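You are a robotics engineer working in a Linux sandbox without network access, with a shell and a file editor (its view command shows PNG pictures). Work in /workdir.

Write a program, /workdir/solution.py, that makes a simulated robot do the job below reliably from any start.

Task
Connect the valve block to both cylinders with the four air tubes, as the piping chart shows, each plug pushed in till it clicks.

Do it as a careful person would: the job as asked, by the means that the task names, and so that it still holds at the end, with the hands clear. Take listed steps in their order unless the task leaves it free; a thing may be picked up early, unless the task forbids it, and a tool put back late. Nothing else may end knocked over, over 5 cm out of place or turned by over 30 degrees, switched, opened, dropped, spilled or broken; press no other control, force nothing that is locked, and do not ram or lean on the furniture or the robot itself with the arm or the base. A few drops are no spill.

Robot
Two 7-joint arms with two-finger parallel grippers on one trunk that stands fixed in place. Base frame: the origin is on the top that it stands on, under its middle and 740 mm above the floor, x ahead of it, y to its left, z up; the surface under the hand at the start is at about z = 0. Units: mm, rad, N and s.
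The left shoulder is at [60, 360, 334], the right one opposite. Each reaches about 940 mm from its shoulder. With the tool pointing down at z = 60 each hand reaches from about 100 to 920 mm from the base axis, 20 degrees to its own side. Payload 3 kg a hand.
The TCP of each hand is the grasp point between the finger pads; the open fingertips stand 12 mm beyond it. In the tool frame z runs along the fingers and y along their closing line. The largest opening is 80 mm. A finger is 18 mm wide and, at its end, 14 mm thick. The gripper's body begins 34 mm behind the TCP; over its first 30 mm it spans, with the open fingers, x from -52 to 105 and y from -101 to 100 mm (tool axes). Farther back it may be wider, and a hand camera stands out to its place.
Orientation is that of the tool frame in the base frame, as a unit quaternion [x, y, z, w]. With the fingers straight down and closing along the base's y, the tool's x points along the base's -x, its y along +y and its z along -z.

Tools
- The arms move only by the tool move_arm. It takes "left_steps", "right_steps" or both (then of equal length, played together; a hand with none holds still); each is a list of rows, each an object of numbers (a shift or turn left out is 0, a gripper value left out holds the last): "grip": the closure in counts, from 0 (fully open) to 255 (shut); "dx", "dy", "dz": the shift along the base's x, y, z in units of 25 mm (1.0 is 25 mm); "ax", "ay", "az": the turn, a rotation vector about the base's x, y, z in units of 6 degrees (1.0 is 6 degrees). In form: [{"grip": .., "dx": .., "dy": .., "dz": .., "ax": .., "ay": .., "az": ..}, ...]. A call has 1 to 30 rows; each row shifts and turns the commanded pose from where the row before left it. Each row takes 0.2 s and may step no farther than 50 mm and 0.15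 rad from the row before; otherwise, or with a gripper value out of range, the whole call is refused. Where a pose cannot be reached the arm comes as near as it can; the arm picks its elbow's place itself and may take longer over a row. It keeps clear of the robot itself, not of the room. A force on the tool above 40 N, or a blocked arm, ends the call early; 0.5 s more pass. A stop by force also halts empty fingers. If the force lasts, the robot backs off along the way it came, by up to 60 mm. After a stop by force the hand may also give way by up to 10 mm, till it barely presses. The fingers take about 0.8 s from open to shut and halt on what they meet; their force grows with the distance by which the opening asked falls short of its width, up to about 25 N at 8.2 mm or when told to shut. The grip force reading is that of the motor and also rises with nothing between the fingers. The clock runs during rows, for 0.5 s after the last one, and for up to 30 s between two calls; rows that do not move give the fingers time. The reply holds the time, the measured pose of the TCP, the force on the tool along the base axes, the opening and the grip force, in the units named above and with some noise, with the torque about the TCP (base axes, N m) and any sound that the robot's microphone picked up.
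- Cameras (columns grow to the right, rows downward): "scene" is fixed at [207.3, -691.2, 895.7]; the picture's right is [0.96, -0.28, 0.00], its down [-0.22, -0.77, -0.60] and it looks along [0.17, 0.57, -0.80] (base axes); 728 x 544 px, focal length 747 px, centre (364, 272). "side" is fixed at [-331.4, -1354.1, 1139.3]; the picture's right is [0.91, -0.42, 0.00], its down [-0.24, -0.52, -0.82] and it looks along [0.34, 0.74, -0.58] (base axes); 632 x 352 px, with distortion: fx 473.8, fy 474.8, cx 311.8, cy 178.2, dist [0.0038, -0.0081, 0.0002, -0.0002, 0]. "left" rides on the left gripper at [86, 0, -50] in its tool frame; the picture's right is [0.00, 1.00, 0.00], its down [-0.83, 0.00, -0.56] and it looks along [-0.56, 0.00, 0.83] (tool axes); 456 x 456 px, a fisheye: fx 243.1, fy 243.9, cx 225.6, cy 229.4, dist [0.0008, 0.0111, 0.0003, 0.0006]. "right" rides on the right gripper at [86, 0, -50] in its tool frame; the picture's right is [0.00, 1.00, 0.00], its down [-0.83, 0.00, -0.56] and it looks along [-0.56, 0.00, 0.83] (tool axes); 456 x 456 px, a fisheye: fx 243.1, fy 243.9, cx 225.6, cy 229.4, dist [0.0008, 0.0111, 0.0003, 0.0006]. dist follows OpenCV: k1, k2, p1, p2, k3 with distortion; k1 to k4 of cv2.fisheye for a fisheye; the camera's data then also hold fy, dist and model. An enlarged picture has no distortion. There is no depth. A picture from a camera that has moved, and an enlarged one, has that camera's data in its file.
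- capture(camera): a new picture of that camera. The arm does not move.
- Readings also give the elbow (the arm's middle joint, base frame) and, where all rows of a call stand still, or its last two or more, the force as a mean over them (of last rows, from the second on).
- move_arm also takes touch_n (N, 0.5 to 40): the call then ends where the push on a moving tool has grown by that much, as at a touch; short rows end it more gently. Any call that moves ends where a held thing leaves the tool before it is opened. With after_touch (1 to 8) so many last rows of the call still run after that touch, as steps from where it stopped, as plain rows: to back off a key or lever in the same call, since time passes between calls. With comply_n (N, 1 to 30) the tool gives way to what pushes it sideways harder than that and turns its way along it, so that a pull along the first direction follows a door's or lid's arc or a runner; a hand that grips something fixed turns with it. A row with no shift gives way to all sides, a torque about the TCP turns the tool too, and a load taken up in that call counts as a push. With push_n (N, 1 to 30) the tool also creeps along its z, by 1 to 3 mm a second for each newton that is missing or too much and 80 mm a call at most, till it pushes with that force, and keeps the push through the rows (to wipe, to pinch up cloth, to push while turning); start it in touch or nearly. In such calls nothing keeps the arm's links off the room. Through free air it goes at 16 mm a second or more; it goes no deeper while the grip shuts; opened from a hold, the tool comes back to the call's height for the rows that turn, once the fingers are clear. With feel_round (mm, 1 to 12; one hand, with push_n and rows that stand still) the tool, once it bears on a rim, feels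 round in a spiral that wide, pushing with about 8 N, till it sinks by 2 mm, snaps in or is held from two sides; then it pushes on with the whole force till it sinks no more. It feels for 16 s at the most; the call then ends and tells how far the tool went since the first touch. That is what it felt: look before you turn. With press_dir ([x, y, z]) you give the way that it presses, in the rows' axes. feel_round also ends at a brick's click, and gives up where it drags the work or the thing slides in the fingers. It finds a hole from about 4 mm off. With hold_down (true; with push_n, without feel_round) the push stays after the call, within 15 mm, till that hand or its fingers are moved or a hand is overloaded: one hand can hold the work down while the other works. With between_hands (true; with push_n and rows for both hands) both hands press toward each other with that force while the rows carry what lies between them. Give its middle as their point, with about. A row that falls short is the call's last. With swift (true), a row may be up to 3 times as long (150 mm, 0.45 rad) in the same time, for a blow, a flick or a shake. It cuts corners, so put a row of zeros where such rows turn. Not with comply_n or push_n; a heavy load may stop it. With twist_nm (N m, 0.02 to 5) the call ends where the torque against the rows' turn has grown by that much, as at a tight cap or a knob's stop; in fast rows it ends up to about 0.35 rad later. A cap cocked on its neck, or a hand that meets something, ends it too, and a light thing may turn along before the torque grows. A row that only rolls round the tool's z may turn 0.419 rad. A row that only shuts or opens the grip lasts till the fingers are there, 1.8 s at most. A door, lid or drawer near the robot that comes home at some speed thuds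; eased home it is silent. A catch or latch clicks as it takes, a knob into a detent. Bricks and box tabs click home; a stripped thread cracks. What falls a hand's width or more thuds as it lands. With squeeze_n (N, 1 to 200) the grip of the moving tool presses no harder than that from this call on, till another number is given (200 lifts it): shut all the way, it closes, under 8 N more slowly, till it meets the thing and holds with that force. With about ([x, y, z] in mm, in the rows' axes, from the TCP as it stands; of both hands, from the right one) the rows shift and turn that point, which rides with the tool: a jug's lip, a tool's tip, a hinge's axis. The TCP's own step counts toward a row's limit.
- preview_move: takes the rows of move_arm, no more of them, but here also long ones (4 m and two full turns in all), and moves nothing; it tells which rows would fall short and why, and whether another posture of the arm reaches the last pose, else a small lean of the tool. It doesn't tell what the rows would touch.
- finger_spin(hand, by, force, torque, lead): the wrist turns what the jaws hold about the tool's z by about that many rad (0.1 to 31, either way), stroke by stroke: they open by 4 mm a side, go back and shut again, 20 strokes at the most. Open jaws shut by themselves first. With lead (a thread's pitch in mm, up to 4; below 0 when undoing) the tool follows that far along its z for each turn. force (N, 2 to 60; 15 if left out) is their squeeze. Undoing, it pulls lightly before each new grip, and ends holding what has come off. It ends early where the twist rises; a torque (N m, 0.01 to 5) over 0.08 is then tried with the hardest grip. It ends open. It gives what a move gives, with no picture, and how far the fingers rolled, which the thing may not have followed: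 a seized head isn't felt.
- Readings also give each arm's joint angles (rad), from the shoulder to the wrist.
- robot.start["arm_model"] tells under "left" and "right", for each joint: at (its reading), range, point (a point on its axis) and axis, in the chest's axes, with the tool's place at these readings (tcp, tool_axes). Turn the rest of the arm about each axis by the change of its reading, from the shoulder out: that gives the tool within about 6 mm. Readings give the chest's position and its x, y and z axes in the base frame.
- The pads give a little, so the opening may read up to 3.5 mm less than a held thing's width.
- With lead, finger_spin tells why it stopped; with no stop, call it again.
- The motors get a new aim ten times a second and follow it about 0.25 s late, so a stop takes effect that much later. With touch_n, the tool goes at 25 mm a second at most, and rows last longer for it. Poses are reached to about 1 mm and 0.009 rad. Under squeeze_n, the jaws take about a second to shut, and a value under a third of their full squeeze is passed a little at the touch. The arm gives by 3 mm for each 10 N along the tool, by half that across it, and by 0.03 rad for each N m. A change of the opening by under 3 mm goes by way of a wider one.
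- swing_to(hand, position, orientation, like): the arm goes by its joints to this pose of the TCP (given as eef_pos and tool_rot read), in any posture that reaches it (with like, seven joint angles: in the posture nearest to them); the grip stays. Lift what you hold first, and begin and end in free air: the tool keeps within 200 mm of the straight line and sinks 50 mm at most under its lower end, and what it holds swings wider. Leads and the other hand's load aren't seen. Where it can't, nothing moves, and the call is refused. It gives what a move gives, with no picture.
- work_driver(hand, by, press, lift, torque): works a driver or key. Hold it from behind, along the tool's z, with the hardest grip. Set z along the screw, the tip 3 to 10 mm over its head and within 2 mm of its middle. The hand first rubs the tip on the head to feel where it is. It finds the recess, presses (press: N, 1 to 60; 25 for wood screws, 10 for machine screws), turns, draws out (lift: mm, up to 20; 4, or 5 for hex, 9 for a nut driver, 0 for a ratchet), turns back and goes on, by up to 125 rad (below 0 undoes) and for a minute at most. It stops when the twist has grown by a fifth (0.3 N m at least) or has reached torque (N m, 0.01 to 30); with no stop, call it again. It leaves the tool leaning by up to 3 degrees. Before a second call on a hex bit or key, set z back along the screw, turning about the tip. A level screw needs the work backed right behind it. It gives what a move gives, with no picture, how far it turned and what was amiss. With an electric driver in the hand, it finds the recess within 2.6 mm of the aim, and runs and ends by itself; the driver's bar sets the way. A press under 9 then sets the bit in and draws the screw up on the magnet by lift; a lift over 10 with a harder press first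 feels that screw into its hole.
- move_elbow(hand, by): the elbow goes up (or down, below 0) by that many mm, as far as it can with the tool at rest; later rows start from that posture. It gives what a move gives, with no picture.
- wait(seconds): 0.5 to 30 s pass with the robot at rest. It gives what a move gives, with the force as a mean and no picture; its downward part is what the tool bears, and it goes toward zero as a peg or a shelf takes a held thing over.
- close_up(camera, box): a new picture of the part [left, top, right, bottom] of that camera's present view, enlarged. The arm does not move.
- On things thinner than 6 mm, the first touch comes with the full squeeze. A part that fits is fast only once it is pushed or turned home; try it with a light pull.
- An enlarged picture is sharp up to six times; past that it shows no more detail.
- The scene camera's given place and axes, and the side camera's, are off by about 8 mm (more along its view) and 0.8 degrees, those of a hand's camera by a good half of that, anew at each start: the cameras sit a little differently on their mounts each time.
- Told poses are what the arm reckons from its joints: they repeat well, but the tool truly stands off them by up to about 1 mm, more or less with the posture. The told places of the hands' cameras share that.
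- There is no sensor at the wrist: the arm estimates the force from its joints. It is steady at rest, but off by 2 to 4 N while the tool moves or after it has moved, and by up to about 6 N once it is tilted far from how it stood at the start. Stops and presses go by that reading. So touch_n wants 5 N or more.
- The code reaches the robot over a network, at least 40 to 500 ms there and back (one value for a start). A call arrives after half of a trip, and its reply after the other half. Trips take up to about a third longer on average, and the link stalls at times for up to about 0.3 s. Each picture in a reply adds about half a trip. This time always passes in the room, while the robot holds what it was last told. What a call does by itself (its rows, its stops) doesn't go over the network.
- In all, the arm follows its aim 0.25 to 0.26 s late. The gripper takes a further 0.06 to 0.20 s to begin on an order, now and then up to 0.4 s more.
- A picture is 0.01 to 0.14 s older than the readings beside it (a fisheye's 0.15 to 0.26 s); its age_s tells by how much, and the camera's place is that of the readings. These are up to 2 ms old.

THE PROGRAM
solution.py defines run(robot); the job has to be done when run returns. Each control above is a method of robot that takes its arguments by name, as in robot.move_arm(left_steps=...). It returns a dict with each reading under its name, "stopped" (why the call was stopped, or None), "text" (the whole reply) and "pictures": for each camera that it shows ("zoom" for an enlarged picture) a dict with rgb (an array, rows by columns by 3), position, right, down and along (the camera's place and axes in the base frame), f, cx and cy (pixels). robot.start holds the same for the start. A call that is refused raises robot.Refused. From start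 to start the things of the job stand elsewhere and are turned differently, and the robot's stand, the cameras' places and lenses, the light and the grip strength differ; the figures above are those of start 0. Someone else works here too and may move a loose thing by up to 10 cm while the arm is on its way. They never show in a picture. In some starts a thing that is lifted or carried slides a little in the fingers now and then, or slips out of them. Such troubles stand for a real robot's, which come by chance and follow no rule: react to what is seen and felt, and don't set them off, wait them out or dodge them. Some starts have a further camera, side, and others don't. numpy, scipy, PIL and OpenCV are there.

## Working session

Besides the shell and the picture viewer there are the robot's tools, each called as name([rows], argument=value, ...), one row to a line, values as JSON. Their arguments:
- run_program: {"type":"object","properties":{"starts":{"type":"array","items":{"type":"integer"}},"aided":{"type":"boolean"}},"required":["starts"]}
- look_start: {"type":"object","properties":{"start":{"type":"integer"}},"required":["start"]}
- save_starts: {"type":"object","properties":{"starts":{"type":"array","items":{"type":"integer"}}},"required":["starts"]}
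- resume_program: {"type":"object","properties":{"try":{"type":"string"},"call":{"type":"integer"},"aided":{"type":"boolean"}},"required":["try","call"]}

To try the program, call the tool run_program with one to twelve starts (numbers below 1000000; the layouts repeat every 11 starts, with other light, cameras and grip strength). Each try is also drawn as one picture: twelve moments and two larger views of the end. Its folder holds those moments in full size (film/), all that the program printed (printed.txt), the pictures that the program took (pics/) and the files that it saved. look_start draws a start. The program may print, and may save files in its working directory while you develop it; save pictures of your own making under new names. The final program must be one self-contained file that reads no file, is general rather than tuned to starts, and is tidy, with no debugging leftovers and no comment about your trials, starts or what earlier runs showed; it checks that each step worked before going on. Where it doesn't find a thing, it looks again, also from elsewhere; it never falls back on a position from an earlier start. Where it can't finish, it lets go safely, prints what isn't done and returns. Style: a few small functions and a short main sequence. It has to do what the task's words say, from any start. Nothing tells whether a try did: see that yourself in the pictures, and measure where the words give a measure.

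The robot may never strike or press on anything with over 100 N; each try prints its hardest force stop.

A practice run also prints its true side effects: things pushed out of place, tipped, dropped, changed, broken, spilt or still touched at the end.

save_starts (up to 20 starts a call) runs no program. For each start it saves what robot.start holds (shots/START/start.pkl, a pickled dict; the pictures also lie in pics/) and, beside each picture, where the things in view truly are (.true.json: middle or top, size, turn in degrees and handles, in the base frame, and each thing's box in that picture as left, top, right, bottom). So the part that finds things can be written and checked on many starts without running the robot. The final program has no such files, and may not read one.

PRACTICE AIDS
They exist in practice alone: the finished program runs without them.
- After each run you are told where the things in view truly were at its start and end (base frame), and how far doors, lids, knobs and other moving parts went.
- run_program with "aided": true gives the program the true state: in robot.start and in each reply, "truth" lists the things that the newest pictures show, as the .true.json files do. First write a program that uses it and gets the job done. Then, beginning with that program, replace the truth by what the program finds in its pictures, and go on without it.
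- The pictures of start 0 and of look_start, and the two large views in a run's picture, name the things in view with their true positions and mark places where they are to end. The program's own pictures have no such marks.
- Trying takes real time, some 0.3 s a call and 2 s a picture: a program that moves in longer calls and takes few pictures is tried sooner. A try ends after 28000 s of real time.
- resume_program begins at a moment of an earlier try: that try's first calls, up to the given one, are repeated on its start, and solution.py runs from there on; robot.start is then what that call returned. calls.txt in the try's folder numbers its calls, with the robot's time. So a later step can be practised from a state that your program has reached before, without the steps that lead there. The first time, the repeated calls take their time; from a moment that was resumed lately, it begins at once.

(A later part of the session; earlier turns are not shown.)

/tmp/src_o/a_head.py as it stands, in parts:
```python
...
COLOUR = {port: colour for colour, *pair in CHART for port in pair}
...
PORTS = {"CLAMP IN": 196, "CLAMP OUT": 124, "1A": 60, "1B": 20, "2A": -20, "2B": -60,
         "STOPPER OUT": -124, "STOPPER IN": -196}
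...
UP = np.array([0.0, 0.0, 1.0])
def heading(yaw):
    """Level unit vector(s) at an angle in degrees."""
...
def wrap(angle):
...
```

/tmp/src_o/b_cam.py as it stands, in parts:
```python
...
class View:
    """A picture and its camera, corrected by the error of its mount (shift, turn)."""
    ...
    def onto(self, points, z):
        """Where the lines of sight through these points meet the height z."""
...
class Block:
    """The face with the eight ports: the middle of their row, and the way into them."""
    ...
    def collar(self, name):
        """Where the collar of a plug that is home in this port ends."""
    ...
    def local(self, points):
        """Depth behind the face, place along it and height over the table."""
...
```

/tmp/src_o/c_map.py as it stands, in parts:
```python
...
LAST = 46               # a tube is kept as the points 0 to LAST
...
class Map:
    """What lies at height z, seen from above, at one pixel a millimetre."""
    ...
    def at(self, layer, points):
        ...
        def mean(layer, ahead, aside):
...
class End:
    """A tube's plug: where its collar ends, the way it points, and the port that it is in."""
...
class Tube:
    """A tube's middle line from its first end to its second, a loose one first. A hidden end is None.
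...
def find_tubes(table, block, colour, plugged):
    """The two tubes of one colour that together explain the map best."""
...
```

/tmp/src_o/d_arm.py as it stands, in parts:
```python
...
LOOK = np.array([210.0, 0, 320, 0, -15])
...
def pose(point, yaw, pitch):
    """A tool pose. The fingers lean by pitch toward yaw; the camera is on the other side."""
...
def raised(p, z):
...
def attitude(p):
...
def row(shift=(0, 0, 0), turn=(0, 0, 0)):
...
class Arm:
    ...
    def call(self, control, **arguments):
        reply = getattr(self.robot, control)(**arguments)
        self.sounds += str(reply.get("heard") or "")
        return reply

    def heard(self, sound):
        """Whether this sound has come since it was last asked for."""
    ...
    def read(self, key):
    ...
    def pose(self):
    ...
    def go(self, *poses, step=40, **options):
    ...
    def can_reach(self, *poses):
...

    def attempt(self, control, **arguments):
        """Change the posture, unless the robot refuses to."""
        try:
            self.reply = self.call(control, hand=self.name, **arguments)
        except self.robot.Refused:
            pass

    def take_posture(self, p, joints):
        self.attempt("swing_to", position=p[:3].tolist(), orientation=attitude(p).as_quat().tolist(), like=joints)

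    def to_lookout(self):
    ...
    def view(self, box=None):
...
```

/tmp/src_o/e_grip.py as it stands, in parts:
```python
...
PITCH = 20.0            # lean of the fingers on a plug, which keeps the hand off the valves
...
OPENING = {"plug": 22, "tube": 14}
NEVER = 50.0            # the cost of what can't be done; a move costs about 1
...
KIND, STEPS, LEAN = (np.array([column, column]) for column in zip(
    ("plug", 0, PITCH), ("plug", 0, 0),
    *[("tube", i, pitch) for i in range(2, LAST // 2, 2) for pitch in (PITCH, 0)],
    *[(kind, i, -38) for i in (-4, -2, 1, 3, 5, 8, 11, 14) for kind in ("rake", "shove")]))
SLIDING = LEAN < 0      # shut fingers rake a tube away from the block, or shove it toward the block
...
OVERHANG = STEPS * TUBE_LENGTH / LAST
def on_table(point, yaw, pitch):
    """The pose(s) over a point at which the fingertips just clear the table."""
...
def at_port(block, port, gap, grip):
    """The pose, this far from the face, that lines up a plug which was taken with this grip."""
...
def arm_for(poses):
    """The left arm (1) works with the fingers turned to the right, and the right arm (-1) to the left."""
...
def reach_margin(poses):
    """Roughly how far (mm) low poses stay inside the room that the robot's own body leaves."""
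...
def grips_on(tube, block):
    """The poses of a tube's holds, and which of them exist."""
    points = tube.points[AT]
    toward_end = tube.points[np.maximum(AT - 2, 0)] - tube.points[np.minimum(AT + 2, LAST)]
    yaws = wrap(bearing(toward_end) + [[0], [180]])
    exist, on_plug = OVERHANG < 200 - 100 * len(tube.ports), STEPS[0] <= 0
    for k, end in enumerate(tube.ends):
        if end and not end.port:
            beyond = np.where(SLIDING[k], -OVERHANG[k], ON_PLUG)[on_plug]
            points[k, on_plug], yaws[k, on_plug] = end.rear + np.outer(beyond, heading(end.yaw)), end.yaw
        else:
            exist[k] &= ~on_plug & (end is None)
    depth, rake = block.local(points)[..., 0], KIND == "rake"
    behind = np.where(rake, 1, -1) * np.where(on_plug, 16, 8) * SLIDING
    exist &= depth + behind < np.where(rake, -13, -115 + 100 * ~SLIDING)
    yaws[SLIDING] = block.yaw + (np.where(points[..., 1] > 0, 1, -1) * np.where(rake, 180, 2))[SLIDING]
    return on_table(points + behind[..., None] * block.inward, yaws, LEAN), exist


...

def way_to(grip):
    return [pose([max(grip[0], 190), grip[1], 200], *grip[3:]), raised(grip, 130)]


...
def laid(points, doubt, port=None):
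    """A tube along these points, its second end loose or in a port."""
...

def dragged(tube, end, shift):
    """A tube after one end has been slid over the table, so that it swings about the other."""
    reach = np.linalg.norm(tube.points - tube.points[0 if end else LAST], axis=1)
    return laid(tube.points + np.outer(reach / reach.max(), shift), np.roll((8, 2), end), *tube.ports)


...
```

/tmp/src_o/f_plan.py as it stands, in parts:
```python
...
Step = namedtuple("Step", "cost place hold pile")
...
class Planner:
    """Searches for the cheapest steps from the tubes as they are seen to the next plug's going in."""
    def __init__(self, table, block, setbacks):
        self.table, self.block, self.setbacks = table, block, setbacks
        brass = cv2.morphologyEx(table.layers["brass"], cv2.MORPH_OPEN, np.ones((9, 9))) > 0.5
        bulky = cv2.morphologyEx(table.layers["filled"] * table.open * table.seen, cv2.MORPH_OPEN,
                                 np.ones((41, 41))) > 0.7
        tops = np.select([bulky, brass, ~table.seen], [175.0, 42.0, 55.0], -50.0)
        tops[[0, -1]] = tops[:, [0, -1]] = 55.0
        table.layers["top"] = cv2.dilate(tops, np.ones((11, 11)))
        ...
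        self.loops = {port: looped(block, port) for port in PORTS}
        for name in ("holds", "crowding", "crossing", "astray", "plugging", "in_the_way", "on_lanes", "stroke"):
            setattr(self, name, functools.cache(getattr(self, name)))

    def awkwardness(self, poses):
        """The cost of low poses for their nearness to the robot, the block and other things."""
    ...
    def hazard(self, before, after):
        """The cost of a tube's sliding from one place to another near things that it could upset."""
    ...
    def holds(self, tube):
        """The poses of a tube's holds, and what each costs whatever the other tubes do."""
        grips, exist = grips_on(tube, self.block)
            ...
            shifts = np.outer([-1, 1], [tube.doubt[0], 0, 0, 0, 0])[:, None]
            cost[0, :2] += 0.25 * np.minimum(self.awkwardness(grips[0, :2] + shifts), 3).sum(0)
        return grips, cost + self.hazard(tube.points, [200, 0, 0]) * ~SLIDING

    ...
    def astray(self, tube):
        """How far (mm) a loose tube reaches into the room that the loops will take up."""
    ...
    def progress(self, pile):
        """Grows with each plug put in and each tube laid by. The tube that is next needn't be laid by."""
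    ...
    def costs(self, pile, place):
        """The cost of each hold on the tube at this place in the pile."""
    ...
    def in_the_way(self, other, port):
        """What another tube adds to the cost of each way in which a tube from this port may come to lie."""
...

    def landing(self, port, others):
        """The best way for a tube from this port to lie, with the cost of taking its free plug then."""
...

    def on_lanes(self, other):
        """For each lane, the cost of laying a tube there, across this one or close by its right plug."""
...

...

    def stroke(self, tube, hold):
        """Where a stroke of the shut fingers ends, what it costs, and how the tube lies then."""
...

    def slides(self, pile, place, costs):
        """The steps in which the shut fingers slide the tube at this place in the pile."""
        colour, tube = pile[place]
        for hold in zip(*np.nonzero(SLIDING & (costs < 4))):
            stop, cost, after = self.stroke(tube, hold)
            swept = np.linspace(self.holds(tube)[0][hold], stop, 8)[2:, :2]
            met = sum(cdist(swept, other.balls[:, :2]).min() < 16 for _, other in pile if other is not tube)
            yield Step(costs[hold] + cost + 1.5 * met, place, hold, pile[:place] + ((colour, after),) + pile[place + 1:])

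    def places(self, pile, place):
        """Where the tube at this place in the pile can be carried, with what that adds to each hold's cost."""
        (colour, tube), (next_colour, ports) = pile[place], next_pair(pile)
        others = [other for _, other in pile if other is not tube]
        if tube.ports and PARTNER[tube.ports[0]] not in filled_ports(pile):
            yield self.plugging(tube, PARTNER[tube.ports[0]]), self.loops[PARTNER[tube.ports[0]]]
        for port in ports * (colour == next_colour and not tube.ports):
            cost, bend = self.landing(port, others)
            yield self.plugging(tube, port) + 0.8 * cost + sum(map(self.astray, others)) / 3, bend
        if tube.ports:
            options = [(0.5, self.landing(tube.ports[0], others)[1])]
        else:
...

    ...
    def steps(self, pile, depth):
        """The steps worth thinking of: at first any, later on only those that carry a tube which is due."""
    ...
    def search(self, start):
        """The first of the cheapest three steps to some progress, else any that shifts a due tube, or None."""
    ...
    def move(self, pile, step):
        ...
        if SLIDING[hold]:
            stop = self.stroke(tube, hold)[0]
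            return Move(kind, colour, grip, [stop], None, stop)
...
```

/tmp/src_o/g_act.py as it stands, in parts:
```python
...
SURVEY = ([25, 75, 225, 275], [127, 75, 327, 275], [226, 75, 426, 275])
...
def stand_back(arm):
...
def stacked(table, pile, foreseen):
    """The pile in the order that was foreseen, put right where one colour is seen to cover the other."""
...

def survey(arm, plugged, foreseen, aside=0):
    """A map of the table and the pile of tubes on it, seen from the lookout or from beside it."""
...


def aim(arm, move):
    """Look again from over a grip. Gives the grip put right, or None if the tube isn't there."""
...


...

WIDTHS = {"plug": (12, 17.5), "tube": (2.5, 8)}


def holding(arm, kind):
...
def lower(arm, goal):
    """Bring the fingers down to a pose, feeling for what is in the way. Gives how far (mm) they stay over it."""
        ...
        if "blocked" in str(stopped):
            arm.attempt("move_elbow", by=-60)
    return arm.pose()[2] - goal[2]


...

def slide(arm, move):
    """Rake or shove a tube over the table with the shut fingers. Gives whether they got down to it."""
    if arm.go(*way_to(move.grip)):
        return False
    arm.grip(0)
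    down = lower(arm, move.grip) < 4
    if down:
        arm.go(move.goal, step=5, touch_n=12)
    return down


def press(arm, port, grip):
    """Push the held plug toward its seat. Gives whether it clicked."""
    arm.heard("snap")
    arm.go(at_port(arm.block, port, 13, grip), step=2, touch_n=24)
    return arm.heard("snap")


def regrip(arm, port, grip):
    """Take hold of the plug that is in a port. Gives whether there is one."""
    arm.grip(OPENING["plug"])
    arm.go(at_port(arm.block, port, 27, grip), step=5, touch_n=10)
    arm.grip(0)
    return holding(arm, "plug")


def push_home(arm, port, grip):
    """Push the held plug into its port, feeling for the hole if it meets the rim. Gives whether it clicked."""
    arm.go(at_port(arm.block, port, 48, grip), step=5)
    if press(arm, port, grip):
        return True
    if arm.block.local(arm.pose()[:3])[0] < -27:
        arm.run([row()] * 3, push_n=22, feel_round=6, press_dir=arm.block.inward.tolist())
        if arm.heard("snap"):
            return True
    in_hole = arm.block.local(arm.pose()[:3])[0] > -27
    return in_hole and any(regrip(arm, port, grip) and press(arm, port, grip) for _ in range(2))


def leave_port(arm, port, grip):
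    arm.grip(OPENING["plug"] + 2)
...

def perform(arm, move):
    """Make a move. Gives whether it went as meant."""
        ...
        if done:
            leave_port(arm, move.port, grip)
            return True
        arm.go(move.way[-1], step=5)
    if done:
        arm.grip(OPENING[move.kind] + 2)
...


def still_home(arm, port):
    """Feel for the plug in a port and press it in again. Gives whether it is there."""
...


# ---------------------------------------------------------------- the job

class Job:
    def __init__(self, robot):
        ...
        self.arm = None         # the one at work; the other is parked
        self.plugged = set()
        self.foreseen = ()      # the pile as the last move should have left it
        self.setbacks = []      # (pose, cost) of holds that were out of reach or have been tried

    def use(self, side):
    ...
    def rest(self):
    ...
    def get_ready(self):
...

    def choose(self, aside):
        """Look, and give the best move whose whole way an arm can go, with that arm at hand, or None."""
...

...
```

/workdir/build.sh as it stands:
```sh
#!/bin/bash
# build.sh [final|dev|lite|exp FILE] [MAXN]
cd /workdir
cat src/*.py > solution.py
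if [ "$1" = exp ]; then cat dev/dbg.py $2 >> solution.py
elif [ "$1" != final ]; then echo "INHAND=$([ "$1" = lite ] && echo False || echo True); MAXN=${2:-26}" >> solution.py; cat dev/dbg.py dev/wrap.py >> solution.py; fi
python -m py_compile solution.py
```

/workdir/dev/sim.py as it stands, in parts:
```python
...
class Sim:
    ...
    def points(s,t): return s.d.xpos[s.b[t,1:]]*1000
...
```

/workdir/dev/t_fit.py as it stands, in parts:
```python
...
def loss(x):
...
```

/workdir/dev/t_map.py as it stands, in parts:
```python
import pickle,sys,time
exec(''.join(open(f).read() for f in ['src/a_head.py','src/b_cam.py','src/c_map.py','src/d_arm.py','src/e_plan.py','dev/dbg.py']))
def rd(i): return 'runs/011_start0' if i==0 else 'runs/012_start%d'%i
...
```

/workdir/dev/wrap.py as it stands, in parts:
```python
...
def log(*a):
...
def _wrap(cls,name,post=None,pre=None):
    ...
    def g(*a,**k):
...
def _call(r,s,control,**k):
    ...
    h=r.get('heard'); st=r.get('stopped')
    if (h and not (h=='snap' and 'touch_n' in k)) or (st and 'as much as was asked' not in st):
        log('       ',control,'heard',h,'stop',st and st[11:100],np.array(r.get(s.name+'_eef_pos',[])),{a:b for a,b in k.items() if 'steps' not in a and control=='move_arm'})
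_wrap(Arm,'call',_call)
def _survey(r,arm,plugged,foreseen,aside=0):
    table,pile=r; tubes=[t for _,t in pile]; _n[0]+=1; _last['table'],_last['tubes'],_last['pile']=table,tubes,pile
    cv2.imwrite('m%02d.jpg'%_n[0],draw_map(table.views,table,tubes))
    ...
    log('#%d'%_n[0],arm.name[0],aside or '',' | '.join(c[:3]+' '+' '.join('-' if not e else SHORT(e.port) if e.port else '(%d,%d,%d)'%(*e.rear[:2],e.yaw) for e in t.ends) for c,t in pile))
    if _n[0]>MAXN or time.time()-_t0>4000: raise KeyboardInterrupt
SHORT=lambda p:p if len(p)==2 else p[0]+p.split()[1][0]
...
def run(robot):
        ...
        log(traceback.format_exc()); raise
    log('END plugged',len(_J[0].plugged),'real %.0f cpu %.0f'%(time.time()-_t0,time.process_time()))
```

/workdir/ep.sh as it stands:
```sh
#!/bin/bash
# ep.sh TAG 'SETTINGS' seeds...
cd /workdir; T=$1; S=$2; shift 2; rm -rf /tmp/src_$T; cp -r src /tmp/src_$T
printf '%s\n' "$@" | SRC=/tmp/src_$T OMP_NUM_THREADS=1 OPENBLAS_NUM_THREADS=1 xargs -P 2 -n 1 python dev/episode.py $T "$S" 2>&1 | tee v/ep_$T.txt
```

```bash
cd /workdir; cat > dev/t_state.py <<'EOF'
"""python dev/t_state.py RUN_DIR N [TOP]: step costs for a state of a real run"""
import pickle,sys,glob,os
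exec(''.join(open(f).read() for f in sorted(glob.glob(os.environ.get('SRC','src')+'/[a-f]*.py'))))
np.set_printoptions(precision=0,suppress=True,linewidth=160)
def load(rd,n):
    d=pickle.load(open('runs/%s/m%02d.pkl'%(rd,n),'rb')); block=Block(d['block'])
    table=Map([View(p,d['mount']) for p in d['pics']],block,6,(-60,-500),(block.middle[0]+30,380))
    pile=tuple((c,Tube([e and End(e[0],e[1],port=e[2]) for e in E],P)) for c,E,P in d['pile'])
    return d,block,table,pile
def ends(t): return [e and (e.port or (*e.rear[:2].round().astype(int).tolist(),int(e.yaw))) for e in t.ends]
def line(P,pile,s):
    a=s.pile[s.place if SLIDING[s.hold] else -1][1]; g=P.holds(pile[s.place][1])[0][s.hold]
    return ' '.join(map(str,('%.1f'%s.cost,s.place,KIND[s.hold],STEPS[s.hold],g,'own %.1f all %.1f m %d'%(P.holds(pile[s.place][1])[1][s.hold],P.costs(pile,s.place)[s.hold],reach_margin(g)),ends(a),P.progress(s.pile)-P.progress(pile))))
if __name__=='__main__':
    d,block,table,pile=load(sys.argv[1],int(sys.argv[2])); P=Planner(table,block,d['setbacks'])
    for c,t in pile: print(c,ends(t),'astray'*int(P.astray(t)>0))
    for s in sorted(P.steps(pile,0),key=lambda s:s.cost)[:int(sys.argv[3]) if sys.argv[3:] else 12]:
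        print(line(P,pile,s))
        nxt=sorted(P.steps(s.pile,1),key=lambda s:s.cost)[:1]
        for t in nxt: print('        then',line(P,s.pile,t))
    s=P.search(pile); print('best',s and line(P,pile,s))
EOF
python dev/t_state.py 026_start3 21 14; python dev/t_state.py 026_start2 12 6; grep -n "#12\|#11" runs/026_start2/log.txt
```

```text
blue [(36, -215, -98), (84, 152, 81)] 
black [(57, -182, -99), (95, 184, 75)] 
black ['1B', 'STOPPER IN'] 
blue ['STOPPER OUT', '1A'] 
1.5 0 shove 5 [ 72. 112.  16.   2. -38.] own 0.0 all 0.1 m 27 [(36, -217, -113), (189, 157, 70)] -1
        then 2.5 0 tube 2 [183. 140.  16.  70.  20.] own 0.0 all 0.8 m 71 [(140, 196, 84), (105, -174, -95)] 1
1.6 0 shove 3 [ 72. 128.  16.   2. -38.] own 0.2 all 0.3 m 12 [(36, -217, -113), (191, 157, 69)] -1
        then 2.5 0 tube 2 [185. 140.  16.  70.  20.] own 0.0 all 0.8 m 71 [(140, 196, 84), (105, -174, -95)] 1
1.7 0 shove 8 [ 69.  88.  16.   2. -38.] own 0.0 all 0.2 m 31 [(36, -217, -112), (182, 156, 70)] -1
        then 2.5 0 tube 2 [176. 140.  16.  71.  20.] own 0.0 all 0.8 m 71 [(140, 196, 84), (105, -174, -95)] 1
3.8 1 shove 11 [ 51. -94.  16.  -2. -38.] own 0.0 all 0.5 m 22 [(159, -187, -81), (96, 186, 103)] 0
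        then 6.4 1 tube 12 [134. -88.  13. -72.   0.] own 0.2 all 4.8 m 45 [(100, -196, -94), (130, 175, 85)] 0
4.0 1 shove 8 [ 79. 122.  16.   2. -38.] own 0.0 all 2.4 m 20 [(56, -183, -110), (186, 189, 74)] 0
        then 1.1 1 plug 0 [189. 201.  16.  75.  20.] own 0.0 all 0.0 m 20 [(87, -212, -98), 'CLAMP IN'] 5
4.2 0 shove 14 [  51. -105.   16.   -2.  -38.] own 0.0 all 0.5 m 25 [(113, -220, -86), (82, 153, 97)] 0
        then 0.1 1 plug 0 [  55. -193.   16.  -99.   20.] own 0.0 all 0.1 m 18 [(154, 86, 79), '2B'] 5
4.3 1 shove 11 [ 77.  98.  16.   2. -38.] own 0.0 all 2.5 m 42 [(56, -183, -108), (172, 189, 76)] 0
        then 1.1 1 plug 0 [175. 200.  16.  77.  20.] own 0.0 all 0.0 m 20 [(87, -212, -98), 'CLAMP IN'] 5
4.4 0 shove 1 [ 74. 145.  16.   2. -38.] own 1.5 all 1.6 m -2 [(36, -217, -113), (191, 157, 69)] -1
        then 2.5 0 tube 2 [185. 140.  16.  70.  20.] own 0.0 all 0.8 m 71 [(140, 196, 84), (105, -174, -95)] 1
4.7 1 shove 14 [ 73.  74.  16.   2. -38.] own 0.0 all 2.5 m 23 [(56, -183, -105), (152, 188, 79)] 0
        then 1.1 1 plug 0 [154. 200.  16.  79.  20.] own 0.0 all 0.0 m 22 [(87, -212, -98), 'CLAMP IN'] 5
4.7 1 shove 5 [ 84. 146.  16.   2. -38.] own 0.4 all 3.4 m 0 [(56, -183, -111), (190, 190, 73)] 0
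        then 1.1 1 plug 0 [193. 201.  16.  74.  20.] own 0.0 all 0.0 m 20 [(87, -212, -98), 'CLAMP IN'] 5
5.2 1 shove 8 [  52. -118.   16.   -2.  -38.] own 0.1 all 2.2 m 16 [(173, -187, -79), (96, 186, 105)] 0
        then 6.6 1 tube 14 [139. -72.  13. -72.   0.] own 0.2 all 4.8 m 36 [(120, -196, -91), (130, 176, 88)] 0
7.4 1 plug 0 [  55. -193.   16.  -99.   20.] own 0.0 all 7.4 m 18 [(154, 86, 79), '2B'] 5
        then 0.0 3 plug 0 [156.  97.  16.  79.  20.] own 0.0 all 0.0 m 35 ['2B', 'CLAMP IN'] 5
9.0 1 plug 0 [  55. -193.   16.  -99.   20.] own 0.0 all 7.4 m 18 [(80, -196, -90), (80, 176, 90)] 0
        then 0.3 3 plug 0 [  80. -208.   16.  -90.   20.] own 0.0 all 0.3 m 30 [(154, 86, 79), '2B'] 5
9.0 1 plug 0 [  55. -193.   16.  -99.   20.] own 0.0 all 7.4 m 18 [(120, -196, -91), (130, 176, 88)] 0
        then 2.0 3 tube 8 [128. 111.  13.  88.   0.] own 0.1 all 0.2 m 41 [(120, 196, 87), (105, -176, -92)] 0
best 4.2 0 shove 14 [  51. -105.   16.   -2.  -38.] own 0.0 all 0.5 m 25 [(113, -220, -86), (82, 153, 97)] 0
blue [(160, 174, 95), (170, -196, -90)] 
black ['STOPPER IN', '1B'] 
blue ['STOPPER OUT', '1A'] 
black [(91, -111, -100), 'CLAMP IN'] 
1.4 0 shove 1 [153. 168.  16.   2. -38.] own 0.0 all 0.1 m 26 [(203, 177, 88), (170, -198, -98)] -1
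        then 2.6 3 plug 0 [  88. -122.   13. -101.    0.] own 0.7 all 0.7 m 23 [(88, -113, -98), 'CLAMP IN'] 0
1.7 0 shove -2 [142. 190.  16.   2. -38.] own 0.3 all 0.3 m 3 [(198, 177, 89), (170, -198, -97)] -1
        then 2.6 3 plug 0 [  88. -122.   13. -101.    0.] own 0.7 all 0.7 m 23 [(88, -113, -98), 'CLAMP IN'] 0
1.9 0 rake 5 [173. 135.  16. 180. -38.] own 0.1 all 0.1 m 13 [(121, 176, 100), (170, -198, -86)] 0
        then 2.6 3 plug 0 [  88. -122.   13. -101.    0.] own 0.7 all 0.7 m 23 [(88, -113, -98), 'CLAMP IN'] 0
2.3 0 shove 3 [155. 151.  16.   2. -38.] own 0.7 all 0.9 m 38 [(202, 177, 88), (170, -198, -98)] -1
        then 2.6 3 plug 0 [  88. -122.   13. -101.    0.] own 0.7 all 0.7 m 23 [(88, -113, -98), 'CLAMP IN'] 0
2.4 0 shove 14 [164.  62.  16.   2. -38.] own 0.0 all 0.1 m 96 [(160, 176, 95), (170, -198, -91)] 0
        then 2.6 3 plug 0 [  88. -122.   13. -101.    0.] own 0.7 all 0.7 m 23 [(88, -113, -98), 'CLAMP IN'] 0
2.6 3 plug 0 [  88. -122.   13. -101.    0.] own 0.7 all 0.7 m 23 [(88, -113, -98), 'CLAMP IN'] 0
        then 1.1 3 plug 0 [  86. -124.   16.  -99.   20.] own 1.1 all 1.1 m 4 ['CLAMP IN', '2B'] 5
best 2.6 3 plug 0 [  88. -122.   13. -101.    0.] own 0.7 all 0.7 m 23 [(88, -113, -98), 'CLAMP IN'] 0
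38: 560.5 #11 r  blu (160,173,94) (168,-196,-91) | bla 1B SI | blu 1A SO | bla (88,-114,-101) CI
40: 608.6 #12 l  blu (159,174,95) (169,-195,-90) | bla 1B SI | blu 1A SO | bla (90,-110,-100) CI
```

```bash
cd /workdir; cat > dev/t_slides.py <<'EOF'
import re,sys,glob,numpy as np
for f in sorted(sum((glob.glob('runs/%s_start*/log.txt'%r) for r in sys.argv[1:]),[])):
    L=open(f).read().split('\n'); S=[i for i,l in enumerate(L) if re.search(r' #\d+ ',l)]
    for a,b in zip(S,S[1:]):
        m=[re.search(r'SLIDE (\d) c\S+ (\w+) (-?\d+) \[(-?\d+), (-?\d+).*-> (.*)',l) for l in L[a:b]]; m=[x for x in m if x]
        if not m: continue
        m=m[0]; short=[l for l in L[a:b] if 'slide short' in l]
        sh=float(re.search(r'\[ *(-?[\d.]+)',short[0]).group(1)) if short else 0
        T=lambda l:[[np.array(e.split(','),float) for e in re.findall(r'\((.*?)\)',p)] for p in l.split('|')]
        A,B=T(L[a])[int(m[1])],T(L[b]); g=np.array([m[4],m[5]],float); P=T(m[6])[0]
        if not A: continue
        near=lambda E,p:min(E,key=lambda e:np.hypot(*(e[:2]-p[:2])))
        e0=near(A,g); ep=min(P,key=lambda e:abs(e[1]-e0[1])); cand=[e for t in B for e in t if all(np.hypot(*(e[:2]-o[:2]))>4 for t0 in T(L[a]) for o in t0)]
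        if not cand: print(f[5:-8],m[2],m[3],g,'nothing moved',sh); continue
        e1=near(cand,ep); ln=max(50,abs(g[0]-190) if (m[2]=='rake')==(g[0]>190) else 0)
        print(f[5:-8],m[2],'%3s'%m[3],g,'len %3d short %4d'%(ln,sh),'pred %4d act %4d  dy %3d dyaw %3d'%(ep[0]-e0[0],e1[0]-e0[0],e1[1]-ep[1],e1[2]-ep[2]),'half' if len(A)==1 else '','moved',len(cand))
EOF
python dev/t_slides.py 025 026 | sort -k2,2 -k3,3n
```

```text
026_start6 rake  -4 [295.  43.] len 105 short   46 pred  -91 act  -48  dy  -3 dyaw   5  moved 3
026_start7 rake  -2 [ 308. -133.] len 118 short    0 pred -106 act -103  dy  18 dyaw -10  moved 2
026_start3 rake   1 [275.  73.] len  85 short    0 pred  -78 act  -90  dy  -2 dyaw   5  moved 2
026_start5 rake   1 [251. 103.] len  61 short    0 pred  -57 act  -70  dy   0 dyaw   1  moved 1
026_start5 rake   1 [291.  38.] len 101 short    0 pred  -94 act -108  dy   0 dyaw  11  moved 2
026_start1 rake   3 [ 277. -104.] len  87 short    0 pred  -76 act  -90  dy   2 dyaw  -1  moved 4
026_start6 rake   3 [240. -14.] len  50 short    0 pred  -40 act  -46  dy  -1 dyaw -14  moved 2
026_start9 rake   3 [ 236. -102.] len  50 short    0 pred  -40 act  -62  dy  -1 dyaw -27  moved 2
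026_start2 rake   5 [ 301. -138.] len 111 short    0 pred  -98 act -114  dy   1 dyaw   4  moved 2
026_start3 rake   5 [253. 138.] len  63 short    0 pred  -51 act  -65  dy  -1 dyaw  -3  moved 2
026_start0 rake   8 [283.  -1.] len  93 short    0 pred  -72 act  -97  dy   4 dyaw  -3  moved 2
026_start9 rake   8 [ 227. -143.] len  50 short    0 pred  -29 act  -63  dy   0 dyaw  -8  moved 2
026_start0 rake  14 [ 271. -159.] len  81 short    0 pred  -20 act  -36  dy  -4 dyaw  22  moved 3
026_start0 rake 14 [ 270. -159.] nothing moved 80.5
026_start0 rake 14 [ 271. -157.] nothing moved 81.2
026_start0 rake 14 [ 271. -158.] nothing moved 81.3
026_start3 shove  -4 [ 74. -70.] len 116 short   -4 pred  103 act   72  dy -46 dyaw -192  moved 5
026_start2 shove  -2 [161. 145.] len  50 short   -5 pred   38 act   45  dy  -7 dyaw -10 half moved 2
026_start3 shove -2 [ 83. -82.] nothing moved -107.8
026_start3 shove   1 [152. -77.] len  50 short    0 pred   43 act   55  dy   3 dyaw -10 half moved 1
026_start3 shove 1 [176. 171.] nothing moved -50.7
026_start5 shove   1 [143.  26.] len  50 short    0 pred   43 act   54  dy   2 dyaw  -7 half moved 1
026_start3 shove   3 [186. 153.] len  50 short    0 pred   43 act   54  dy  -2 dyaw   4  moved 1
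026_start3 shove   5 [123. 135.] len  67 short    0 pred   55 act   77  dy   1 dyaw -19  moved 2
026_start9 shove   5 [ 164. -168.] len  50 short    0 pred   39 act   56  dy   4 dyaw   6  moved 2
026_start1 shove   8 [103.  93.] len  87 short  -10 pred   66 act   85  dy  -1 dyaw   2  moved 2
026_start3 shove   8 [177. 119.] len  50 short    0 pred   30 act   47  dy  -1 dyaw   7  moved 2
026_start6 shove   8 [102. 135.] len  88 short    0 pred   66 act   91  dy   3 dyaw  -5  moved 3
026_start1 shove  11 [  70. -106.] len 120 short    0 pred   84 act  113  dy  -8 dyaw -17  moved 4
026_start1 shove  11 [107. -18.] len  83 short    0 pred   48 act   31  dy   3 dyaw   6 half moved 1
026_start3 shove  11 [ 105. -131.] len  85 short    0 pred   48 act   73  dy  -2 dyaw  -1  moved 4
026_start6 shove  11 [ 95. -83.] len  95 short    0 pred   59 act   84  dy   1 dyaw -11  moved 5
026_start9 shove  11 [ 166. -109.] len  50 short    0 pred   15 act   46  dy  -7 dyaw   6  moved 2
026_start3 shove  14 [  51. -105.] len 139 short  -80 pred   76 act   50  dy   3 dyaw -20  moved 4
```

```bash
cd /workdir; cat > dev/t_collar.py <<'EOF'
import sys; sys.argv=sys.argv[:1]+sys.argv[1:]
exec(open('dev/t_state.py').read().split("if __name__")[0])
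import collections
R=collections.defaultdict(list)
for rd in sorted(glob.glob('runs/%s_start*'%sys.argv[1])):
    fs=sorted(glob.glob(rd+'/m*.pkl'))
    for n in range(len(fs),3,-3):
        d,block,table,pile=load(rd[5:],n)
        for p in PORTS:
            pts=block.collar(p)+np.array([a*block.inward+b*block.left for a in (2,5,8) for b in (-3,0,3)])
            s=table.at(COLOUR[p],table.eye.onto(pts,table.z)).mean()
            R[p,p in d['plugged']].append((round(float(s),2),rd[-1],n))
for k in sorted(R): v=sorted(R[k]); print(k,len(v),v[:3] if k[1] else v[-3:])
EOF
python dev/t_collar.py 026
```

```text
('1A', False) 27 [(0.0, '9', 6), (0.0, '9', 9), (0.0, '9', 12)]
('1A', True) 22 [(1.0, '0', 18), (1.0, '0', 21), (1.0, '1', 13)]
('1B', False) 17 [(0.04, '9', 9), (0.06, '9', 6), (0.06, '9', 12)]
('1B', True) 32 [(0.71, '9', 18), (0.72, '9', 21), (0.73, '9', 15)]
('2A', False) 47 [(0.0, '9', 15), (0.0, '9', 18), (0.0, '9', 21)]
('2A', True) 2 [(1.0, '5', 16), (1.0, '6', 20)]
('2B', False) 39 [(0.0, '9', 12), (0.0, '9', 15), (0.01, '9', 9)]
('2B', True) 10 [(0.64, '9', 18), (0.66, '9', 21), (0.95, '7', 15)]
('CLAMP IN', False) 35 [(0.02, '9', 9), (0.02, '9', 12), (0.03, '9', 15)]
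('CLAMP IN', True) 14 [(0.88, '1', 13), (0.89, '1', 25), (0.9, '9', 21)]
('CLAMP OUT', False) 44 [(0.0, '9', 12), (0.0, '9', 15), (0.0, '9', 18)]
('CLAMP OUT', True) 5 [(1.0, '0', 21), (1.0, '1', 25), (1.0, '2', 18)]
('STOPPER IN', False) 13 [(0.02, '7', 6), (0.02, '9', 6), (0.06, '9', 9)]
('STOPPER IN', True) 36 [(0.63, '9', 12), (0.67, '9', 15), (0.69, '9', 21)]
('STOPPER OUT', False) 22 [(0.0, '9', 6), (0.0, '9', 9), (0.0, '9', 12)]
('STOPPER OUT', True) 27 [(0.99, '1', 13), (1.0, '0', 18), (1.0, '0', 21)]
```

```bash
cd /workdir; python - <<'EOF'
import re
def sub(path, old, new, count=1):
    s=open(path).read(); assert s.count(old)>=1, (path, old[:60]); s=s.replace(old,new) if count==0 else s.replace(old,new,count); open(path,'w').write(s)

# ---- arm: refusals never raise
sub('src/d_arm.py','''        reply = getattr(self.robot, control)(**arguments)
        self.sounds += str(reply.get("heard") or "")
        return reply
''','''        """Use one of the robot's controls. A refused call counts as one that stopped at once."""
        try:
            reply = getattr(self.robot, control)(**arguments)
        except self.robot.Refused:
            return {**self.reply, "stopped": "refused", "text": ""}
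        self.sounds += str(reply.get("heard") or "")
        return reply
''')
sub('src/d_arm.py','''    def attempt(self, control, **arguments):
        """Change the posture, unless the robot refuses to."""
        try:
            self.reply = self.call(control, hand=self.name, **arguments)
        except self.robot.Refused:
            pass

    def take_posture(self, p, joints):
        self.attempt("swing_to", position=p[:3].tolist(), orientation=attitude(p).as_quat().tolist(), like=joints)
''','''    def drop_elbow(self):
        self.reply = self.call("move_elbow", hand=self.name, by=-60)

    def take_posture(self, p, joints):
        self.reply = self.call("swing_to", hand=self.name, position=p[:3].tolist(),
                               orientation=attitude(p).as_quat().tolist(), like=joints)
''')
sub('src/g_act.py','arm.attempt("move_elbow", by=-60)','arm.drop_elbow()')

# ---- slides
sub('src/e_grip.py','behind = np.where(rake, 1, -1) * np.where(on_plug, 16, 8) * SLIDING','behind = np.where(rake, 1, -1) * np.interp(STEPS, [0, 3], [17, 8]) * SLIDING')
sub('src/e_grip.py','''def dragged(tube, end, shift):
    """A tube after one end has been slid over the table, so that it swings about the other."""
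    reach = np.linalg.norm(tube.points - tube.points[0 if end else LAST], axis=1)
    return laid(tube.points + np.outer(reach / reach.max(), shift), np.roll((8, 2), end), *tube.ports)
''','''def swept(tube, start, stop):
    """A tube after a stroke of the shut fingers. If they meet it, it swings about its farther end."""
    way, offsets = heading(start[3]), tube.balls[:, :3] - start[:3]
    ahead, length = offsets @ way, (stop - start)[:3] @ way
    met = (ahead > 0) & (ahead < length + 3) & (abs(offsets @ np.cross(UP, way)) < 14 + tube.balls[:, 3])
    if len(tube.ports) == 2 or not met.any():
        return tube
    to_ends = cdist(tube.points[[0, LAST]], tube.balls[met, :3]).min(1)
    end = 0 if tube.ports else to_ends.argmin()
    slid = max(length - ahead[met].min() + np.interp(to_ends[end], [60, 190], [10, -25]), 0)
    reach = np.linalg.norm(tube.points - tube.points[0 if end else LAST], axis=1)
    return laid(tube.points + np.outer(reach / reach.max(), slid * way), np.roll((8, 2), end), *tube.ports)
''')
sub('src/e_grip.py','''def way_to(grip):''','''def stroke_end(start, block):
    """Where the stroke of the shut fingers ends that begins with this pose."""
    ahead = heading(start[3])
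    length = max(40, -(block.local(start[:3])[0] + 135) * (ahead @ block.inward))
    return on_table(start[:3] + length * ahead, start[3], -25)


def way_to(grip):''')
s=open('src/f_plan.py').read()
a=s.index('    def stroke(self'); b=s.index('    def places(self')
s=s[:a]+'''    def slides(self, pile, place, costs):
        """The steps in which the shut fingers slide the tube at this place in the pile, and any that they meet."""
        for hold in zip(*np.nonzero(SLIDING & (costs < 4))):
            start = self.holds(pile[place][1])[0][hold]
            stop = stroke_end(start, self.block)
            after = tuple((colour, swept(tube, start, stop)) for colour, tube in pile)
            cost = 0.6 + costs[hold] + self.awkwardness(stop) + max(OVERHANG[hold] - 50, 0) / 100
            for (_, tube), (_, moved) in zip(pile, after):
                cost += 0.7 * (moved is not tube) + self.hazard(tube.points, moved.points)
                if tube.ports and tube is not pile[place][1]:
                    cost += 1.5 * (cdist(np.linspace(start, stop, 8)[:, :2], tube.balls[:, :2]).min() < 16)
            yield Step(cost, place, hold, after)

'''+s[b:]
s=s.replace('"on_lanes", "stroke")','"on_lanes")').replace('stop = self.stroke(tube, hold)[0]','stop = stroke_end(grip, self.block)')
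a=s.index('    def landing(self'); b=s.index('    def on_lanes(self')
s=s[:a]+'''    def landing(self, port, tube, others):
        """The best new way for a tube to lie from this port, with the cost of taking its free plug then."""
        costs = [self.holds(bend)[1][0, 0] + NEVER * (np.linalg.norm(bend.points - tube.points, axis=1).max() < 18)
                 for bend in self.bends[port]] + sum((self.in_the_way(other, port) for other in others), np.zeros(1))
        return costs.min(), self.bends[port][costs.argmin()]

'''+s[b:]
s=s.replace('self.landing(port, others)','self.landing(port, tube, others)').replace('self.landing(tube.ports[0], others)','self.landing(tube.ports[0], tube, others)')
s=s.replace('cost[0, :2] += 0.25 * np.minimum','cost[0, :2] += 0.4 * np.minimum')
open('src/f_plan.py','w').write(s)

s=open('src/g_act.py').read()
a=s.index('def slide(arm'); b=s.index('def perform(arm')
s=s[:a]+'''def slide(arm, move):
    """Rake or shove a tube over the table with the shut fingers. Gives whether they got down to it."""
    if arm.go(*way_to(move.grip)):
        return False
    arm.grip(0)
    down = lower(arm, move.grip) < 6
    if down and arm.go(move.goal, step=5, touch_n=12):
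        arm.go(move.goal + [0, 0, 1, 0, 0], step=5, touch_n=12)
    return down


def press_anew(arm, port, grip, gap):
    """Grip what sticks out of a port at this gap from the face, and push. Gives whether there was anything."""
    arm.grip(OPENING["plug"])
    arm.go(at_port(arm.block, port, gap, grip), step=5, touch_n=10)
    there = arm.grip(0) > WIDTHS["tube"][0]
    if there:
        arm.go(at_port(arm.block, port, max(gap - 22, SEATED), grip), step=2, touch_n=24)
    return there


def push_home(arm, port, grip):
    """Push the held plug into its port. Gives whether it clicked.

    If it meets the rim, the hand feels for the hole. If it slides in the fingers, they push from behind it.
    """
    def on_rim():
        return arm.block.local(arm.pose()[:3])[0] < -ON_BODY

    arm.heard("snap")
    arm.go(at_port(arm.block, port, 48, grip), step=5)
    arm.go(at_port(arm.block, port, SEATED, grip), step=2, touch_n=24)
    if "snap" not in arm.sounds and on_rim():
        arm.run([row()] * 3, push_n=22, feel_round=6, press_dir=arm.block.inward.tolist())
    for gap in () if on_rim() else (BEHIND_COLLAR, ON_BODY) * 2:
        if "snap" in arm.sounds or not press_anew(arm, port, grip, gap):
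            break
    return arm.heard("snap")


def leave_port(arm):
    arm.grip(OPENING["plug"] + 2)
    arm.go(arm.pose() - [*14 * arm.block.inward, 0, 0], step=5)


'''+s[b:]
s=s.replace('''WIDTHS = {"plug": (12, 17.5), "tube": (2.5, 8)}
''','''WIDTHS = {"plug": (12, 17.5), "tube": (2.5, 8)}
SEATED, ON_BODY, BEHIND_COLLAR = 13, 27, 55     # gaps between the face and the fingers at a plug in its port
''')
s=s.replace('''            leave_port(arm, move.port, grip)
            return True
        arm.go(move.way[-1], step=5)
''','''            leave_port(arm)
            return True
        arm.go(move.way[-1], step=5)
        arm.heard("pop")
''')
a=s.index('def still_home(arm'); b=s.index('# ---------------------------------------------------------------- the job')
s=s[:a]+'''def press_again(arm, port):
    """Press the plug in a port once more."""
    grip = on_table(0 * UP, 0, PITCH * (arm.side * arm.block.port(port)[1] > -315))
    seat = at_port(arm.block, port, ON_BODY, grip)
    arm.go(raised(seat, 130))
    arm.grip(OPENING["plug"])
    if lower(arm, seat) < 2.5:
        all(press_anew(arm, port, grip, gap) for gap in (ON_BODY, BEHIND_COLLAR))
        leave_port(arm)
    arm.go(raised(arm.pose(), 130))


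'''+s[b:]
a=s.index('def survey(arm'); b=s.index('def aim(arm')
s=s[:a]+'''def shows_plug(table, block, port):
    collar = block.collar(port) + np.outer([2, 5, 8], block.inward)
    return table.at(COLOUR[port], table.eye.onto(collar, table.z)).mean() > 0.25


def survey(arm, clicked, foreseen, aside):
    """From the lookout or beside it: a map of the table, the ports that are filled, and the pile of tubes."""
    if aside:
        arm.go(LOOK + [0, aside, 0, 0, 0])
    views = [arm.view(box) for box in SURVEY]
    table = Map(views, arm.block, 6, (-60, -500), (arm.block.middle[0] + 30, 380))
    filled = {port for port in clicked if shows_plug(table, arm.block, port)}
    pile = [(colour, tube) for colour in ("blue", "black") for tube in
            find_tubes(table, arm.block, colour, [port for port in sorted(filled) if COLOUR[port] == colour])]
    return table, filled, stacked(table, pile, foreseen)


'''+s[b:]
a=s.index('    def choose(self')
s=s[:a]+'''    def choose(self, table, pile):
        """The best move whose whole way an arm can go, with that arm at hand, or None."""
        for _ in range(10):
            planner = Planner(table, self.arm.block, self.setbacks)
            step = planner.search(pile)
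            if not step:
                break
            move = planner.move(pile, step)
            arm, approach = self.use(arm_for(move.grip).item()), way_to(move.grip) + [move.grip]
            if arm.can_reach(*approach, *move.way):
                self.foreseen = step.pile
                return move
            self.setbacks += [(move.grip, 0.7), (move.goal, 2)] if arm.can_reach(*approach) else [(move.grip, NEVER)]
        return None

    def next_move(self):
        """Look, if need be from elsewhere too, and give the move to make. None when done or at a loss."""
        for aside, tubes_needed in ((0, 4), (70, 4), (-70, 4), (1, 1)):
            table, self.filled, pile = survey(self.arm, self.clicked, self.foreseen, aside)
            if self.filled == set(PORTS):
                break
            move = len(pile) >= tubes_needed and self.choose(table, pile)
            if move:
                return move
        return None

    def secure_plugs(self):
        """After the sound of a plug coming loose, press them all in again."""
        if any([arm.heard("pop") for arm in self.arms.values()]):
            for port in sorted(self.clicked, key=PORTS.get):
                press_again(self.use(1 if self.arm.block.port(port)[1] < 0 else -1), port)
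            stand_back(self.arm)

    def connect(self):
        """Look, make the best move, and so on till all the ports are filled."""
        for move in itertools.islice(iter(self.next_move, None), 70):
            done = perform(self.arm, move)
            self.setbacks.append((move.grip, 0.7 if done else 1.5))
            if done and move.port:
                self.clicked.add(move.port)
            stand_back(self.arm)
            self.secure_plugs()


def run(robot):
    job = Job(robot)
    if job.get_ready():
        job.connect()
    job.rest()
    missing = [port for port in PORTS if port not in job.filled]
    print("Not done: no plug in " + ", ".join(missing) if missing else "All four tubes are connected.")
'''
s=s.replace('''        self.plugged = set()
''','''        self.clicked = set()    # the ports in which a plug was heard to click
        self.filled = set()     # those of them in which it was seen at the last look
''')
open('src/g_act.py','w').write(s)

# ---- wrapper
s=open('dev/wrap.py').read()
s=s.replace("def _survey(r,arm,plugged,foreseen,aside=0):\n    table,pile=r;","def _survey(r,arm,clicked,foreseen,aside=0):\n    table,plugged,pile=r; plugged==clicked or log('     UNSEEN',clicked-plugged);")
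s=s.replace("if (h and not (h=='snap' and 'touch_n' in k)) or","if k.get('touch_n')==24: p=s.block.local(np.array(r[s.name+'_eef_pos'])); log('     press',h,p,np.array(r[s.name+'_ft_force']),'op',r[s.name+'_opening'],'touch' if st else '')\n    elif h or")
s=re.sub(r"_wrap\(None,'press',.*\n","",s)
s=re.sub(r"_wrap\(None,'regrip',.*\n","_wrap(None,'press_anew',lambda r,a,p,g,gap:r or log('     nothing to regrip',p,gap))\n",s)
s=s.replace("len(_J[0].plugged)","len(_J[0].filled)")
open('dev/wrap.py','w').write(s)
EOF
./build.sh lite 45; python dev/t_state.py 026_start3 21 5; python dev/t_state.py 026_start2 12 3;  python dev/t_state.py 026_start2 10 4; python dev/t_state.py 026_start3 25 4
```

```text
blue [(36, -215, -98), (84, 152, 81)] 
black [(57, -182, -99), (95, 184, 75)] 
black ['1B', 'STOPPER IN'] 
blue ['STOPPER OUT', '1A'] 
2.1 0 shove 5 [ 72. 112.  16.   2. -38.] own 0.0 all 0.1 m 27 [(36, -217, -115), (203, 157, 68)] -2
        then 8.7 1 tube 18 [138.  46.  13.  58.   0.] own 0.3 all 5.8 m 31 [(200, 196, 75), (105, -164, -104)] 0
2.3 0 shove 3 [ 72. 128.  16.   2. -38.] own 0.2 all 0.3 m 12 [(36, -217, -115), (203, 157, 68)] -2
        then 8.9 1 tube 18 [138.  46.  13.  57.   0.] own 0.3 all 6.0 m 31 [(200, 196, 75), (105, -164, -104)] 0
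2.3 0 shove 8 [ 69.  88.  16.   2. -38.] own 0.0 all 0.2 m 31 [(36, -217, -115), (208, 157, 67)] -2
        then 7.9 1 tube 18 [136.  46.  13.  58.   0.] own 0.3 all 4.9 m 30 [(200, 196, 75), (105, -164, -104)] 0
4.4 1 shove 11 [ 51. -94.  16.  -2. -38.] own 0.0 all 0.5 m 22 [(195, -188, -76), (96, 186, 108)] 0
        then 11.6 1 tube 6 [109. 137.  16. 100.  20.] own 0.1 all 9.6 m 23 [(120, 196, 83), (80, -174, -96)] 0
4.4 0 shove 1 [ 68. 145.  16.   2. -38.] own 2.3 all 2.4 m -4 [(36, -217, -115), (202, 157, 68)] -2
        then 8.7 1 tube 18 [136.  46.  13.  58.   0.] own 0.3 all 5.8 m 30 [(200, 196, 75), (105, -164, -104)] 0
best 7.4 1 plug 0 [  55. -193.   16.  -99.   20.] own 0.0 all 7.4 m 18 [(154, 86, 79), '2B'] 5
blue [(160, 174, 95), (170, -196, -90)] 
black ['STOPPER IN', '1B'] 
blue ['STOPPER OUT', '1A'] 
black [(91, -111, -100), 'CLAMP IN'] 
1.3 0 shove 1 [147. 168.  16.   2. -38.] own 0.0 all 0.0 m 21 [(201, 177, 88), (170, -198, -98)] -1
        then 2.6 3 plug 0 [  88. -122.   13. -101.    0.] own 0.7 all 0.7 m 23 [(88, -113, -98), 'CLAMP IN'] 0
1.6 0 shove -2 [141. 190.  16.   2. -38.] own 0.3 all 0.3 m 3 [(202, 177, 88), (170, -198, -98)] -1
        then 2.6 3 plug 0 [  88. -122.   13. -101.    0.] own 0.7 all 0.7 m 23 [(88, -113, -98), 'CLAMP IN'] 0
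1.8 0 rake 5 [173. 135.  16. 180. -38.] own 0.1 all 0.1 m 13 [(116, 176, 101), (170, -198, -85)] 0
        then 2.6 3 plug 0 [  88. -122.   13. -101.    0.] own 0.7 all 0.7 m 23 [(88, -113, -98), 'CLAMP IN'] 0
best 2.6 3 plug 0 [  88. -122.   13. -101.    0.] own 0.7 all 0.7 m 23 [(88, -113, -98), 'CLAMP IN'] 0
black [(149, -162, -77), (102, 205, 98)] 
blue [(169, -197, -91), (160, 174, 95)] astray
black ['1B', 'STOPPER IN'] 
blue ['STOPPER OUT', '1A'] 
1.3 1 shove 1 [148. 168.  16.   2. -38.] own 0.0 all 0.0 m 22 [(169, -198, -97), (202, 177, 89)] 0
        then 5.9 1 plug 0 [202. 189.  16.  90.  20.] own 0.0 all 4.6 m 57 [(60, 196, 93), (80, -175, -86)] 1
1.4 1 shove 8 [159. 111.  16.   2. -38.] own 0.0 all 0.0 m 71 [(169, -198, -97), (204, 177, 89)] 0
        then 5.9 1 plug 0 [204. 189.  16.  89.  20.] own 0.0 all 4.6 m 57 [(60, 196, 93), (80, -175, -86)] 1
1.6 1 shove -2 [141. 191.  16.   2. -38.] own 0.3 all 0.3 m 3 [(169, -198, -97), (204, 177, 89)] 0
        then 5.9 1 plug 0 [204. 189.  16.  89.  20.] own 0.0 all 4.6 m 57 [(60, 196, 93), (80, -175, -86)] 1
1.7 1 shove 11 [163.  87.  16.   2. -38.] own 0.0 all 0.0 m 92 [(169, -198, -97), (202, 177, 89)] 0
        then 5.9 1 plug 0 [202. 189.  16.  90.  20.] own 0.0 all 4.6 m 57 [(60, 196, 93), (80, -175, -86)] 1
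best 1.8 0 plug 0 [100. 216.  16.  98.  20.] own 0.0 all 0.7 m 26 [(105, -120, -93), 'CLAMP IN'] 5
black [(195, 176, 85), (182, -193, -128)] astray
black ['STOPPER IN', '1B'] 
blue ['1A', 'STOPPER OUT'] 
blue [(161, 198, 79), (89, -164, -102)] 
1.0 3 plug 0 [  86. -175.   16. -103.   20.] own 0.0 all 0.0 m 36 [(60, -196, -93), (80, 175, 86)] 0
        then 6.5 0 tube 6 [192. 129.  16.  87.  20.] own 0.1 all 4.7 m 77 [(120, 196, 87), (105, -176, -92)] 0
1.1 3 plug 0 [  86. -175.   16. -103.   20.] own 0.0 all 0.0 m 36 [(80, -196, -90), (80, 176, 90)] 0
        then 6.9 0 tube 2 [194. 162.  16.  86.  20.] own 0.0 all 4.6 m 75 [(140, 196, 88), (130, -176, -91)] 0
1.3 3 shove 5 [146. 160.  16.   2. -38.] own 0.0 all 0.0 m 26 [(210, 202, 72), (86, -165, -111)] -2
        then 1.0 3 plug 0 [  82. -176.   16. -111.   20.] own 0.0 all 0.0 m 41 [(60, -196, -93), (80, 175, 86)] 2
1.3 0 shove 5 [184. 137.  16.   2. -38.] own 0.0 all 0.0 m 69 [(239, 179, 79), (177, -196, -96)] 0
        then 7.0 0 tube 22 [202. -16.  16. -98.  20.] own 0.4 all 5.0 m 52 [(140, -196, -98), (195, 172, 81)] 0
best 1.3 0 shove 5 [184. 137.  16.   2. -38.] own 0.0 all 0.0 m 69 [(239, 179, 79), (177, -196, -96)] 0
```

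```bash
cd /workdir; python - <<'EOF'
s=open('src/f_plan.py').read()
a=s.index('    def landing(self'); b=s.index('    def on_lanes(self')
s=s[:a]+'''    def landing(self, port, tube, others):
        """The best new way for a tube to lie from this port, with the cost of taking its free plug then."""
        bends = self.bends[port]
        as_now = bool(tube.ports) & (cdist([bend.points[0] for bend in bends], tube.points[:1])[:, 0] < 15)
        costs = [self.holds(bend)[1][0, 0] for bend in bends] + NEVER * as_now
        costs = costs + sum(self.in_the_way(other, port) for other in others)
        return costs.min(), bends[costs.argmin()]

'''+s[b:]
open('src/f_plan.py','w').write(s)
EOF
./build.sh lite 45;  python dev/t_state.py 026_start2 12 3 | tail -1; grep -n "def \|^class " dev/episode.py | head -3; (time ./ep.sh p "CAP=32; ORDER='colour'" 13 14) 2>&1 | tail -6
```

```text
best 2.3 3 plug 0 [  88. -122.   13. -101.    0.] own 0.7 all 0.7 m 23 [(106, -120, -93), 'CLAMP IN'] 0
9:def layout(i):
21:def observe(S,block,t):
27:def above(S,a,b):
p 14 L3 ok 25 rkrvvrvrvrvSFvrrrrSFSFrSF 216s cpu 24
p 13 L2 FAIL 31 rrrkrSFxxxxvrvrS!vvFvvvkvrkrSFSbF 227s cpu 23

real	3m48.606s
user	7m20.219s
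sys	0m0.367s
```

```bash
cd /workdir; sed -i 's/time.time()-_t0>4000/time.time()-_t0>4500/' dev/wrap.py; ./build.sh lite 40; rm -rf dev/src27; cp -r src dev/src27; sed -i 's/xargs -P 2/xargs -P ${NP:-2}/' ep.sh; (NP=1 nice -n 19 ./ep.sh q "CAP=36; ORDER='colour'" $(seq 15 34) >/dev/null 2>&1 &)
```

```text
(no output)
```

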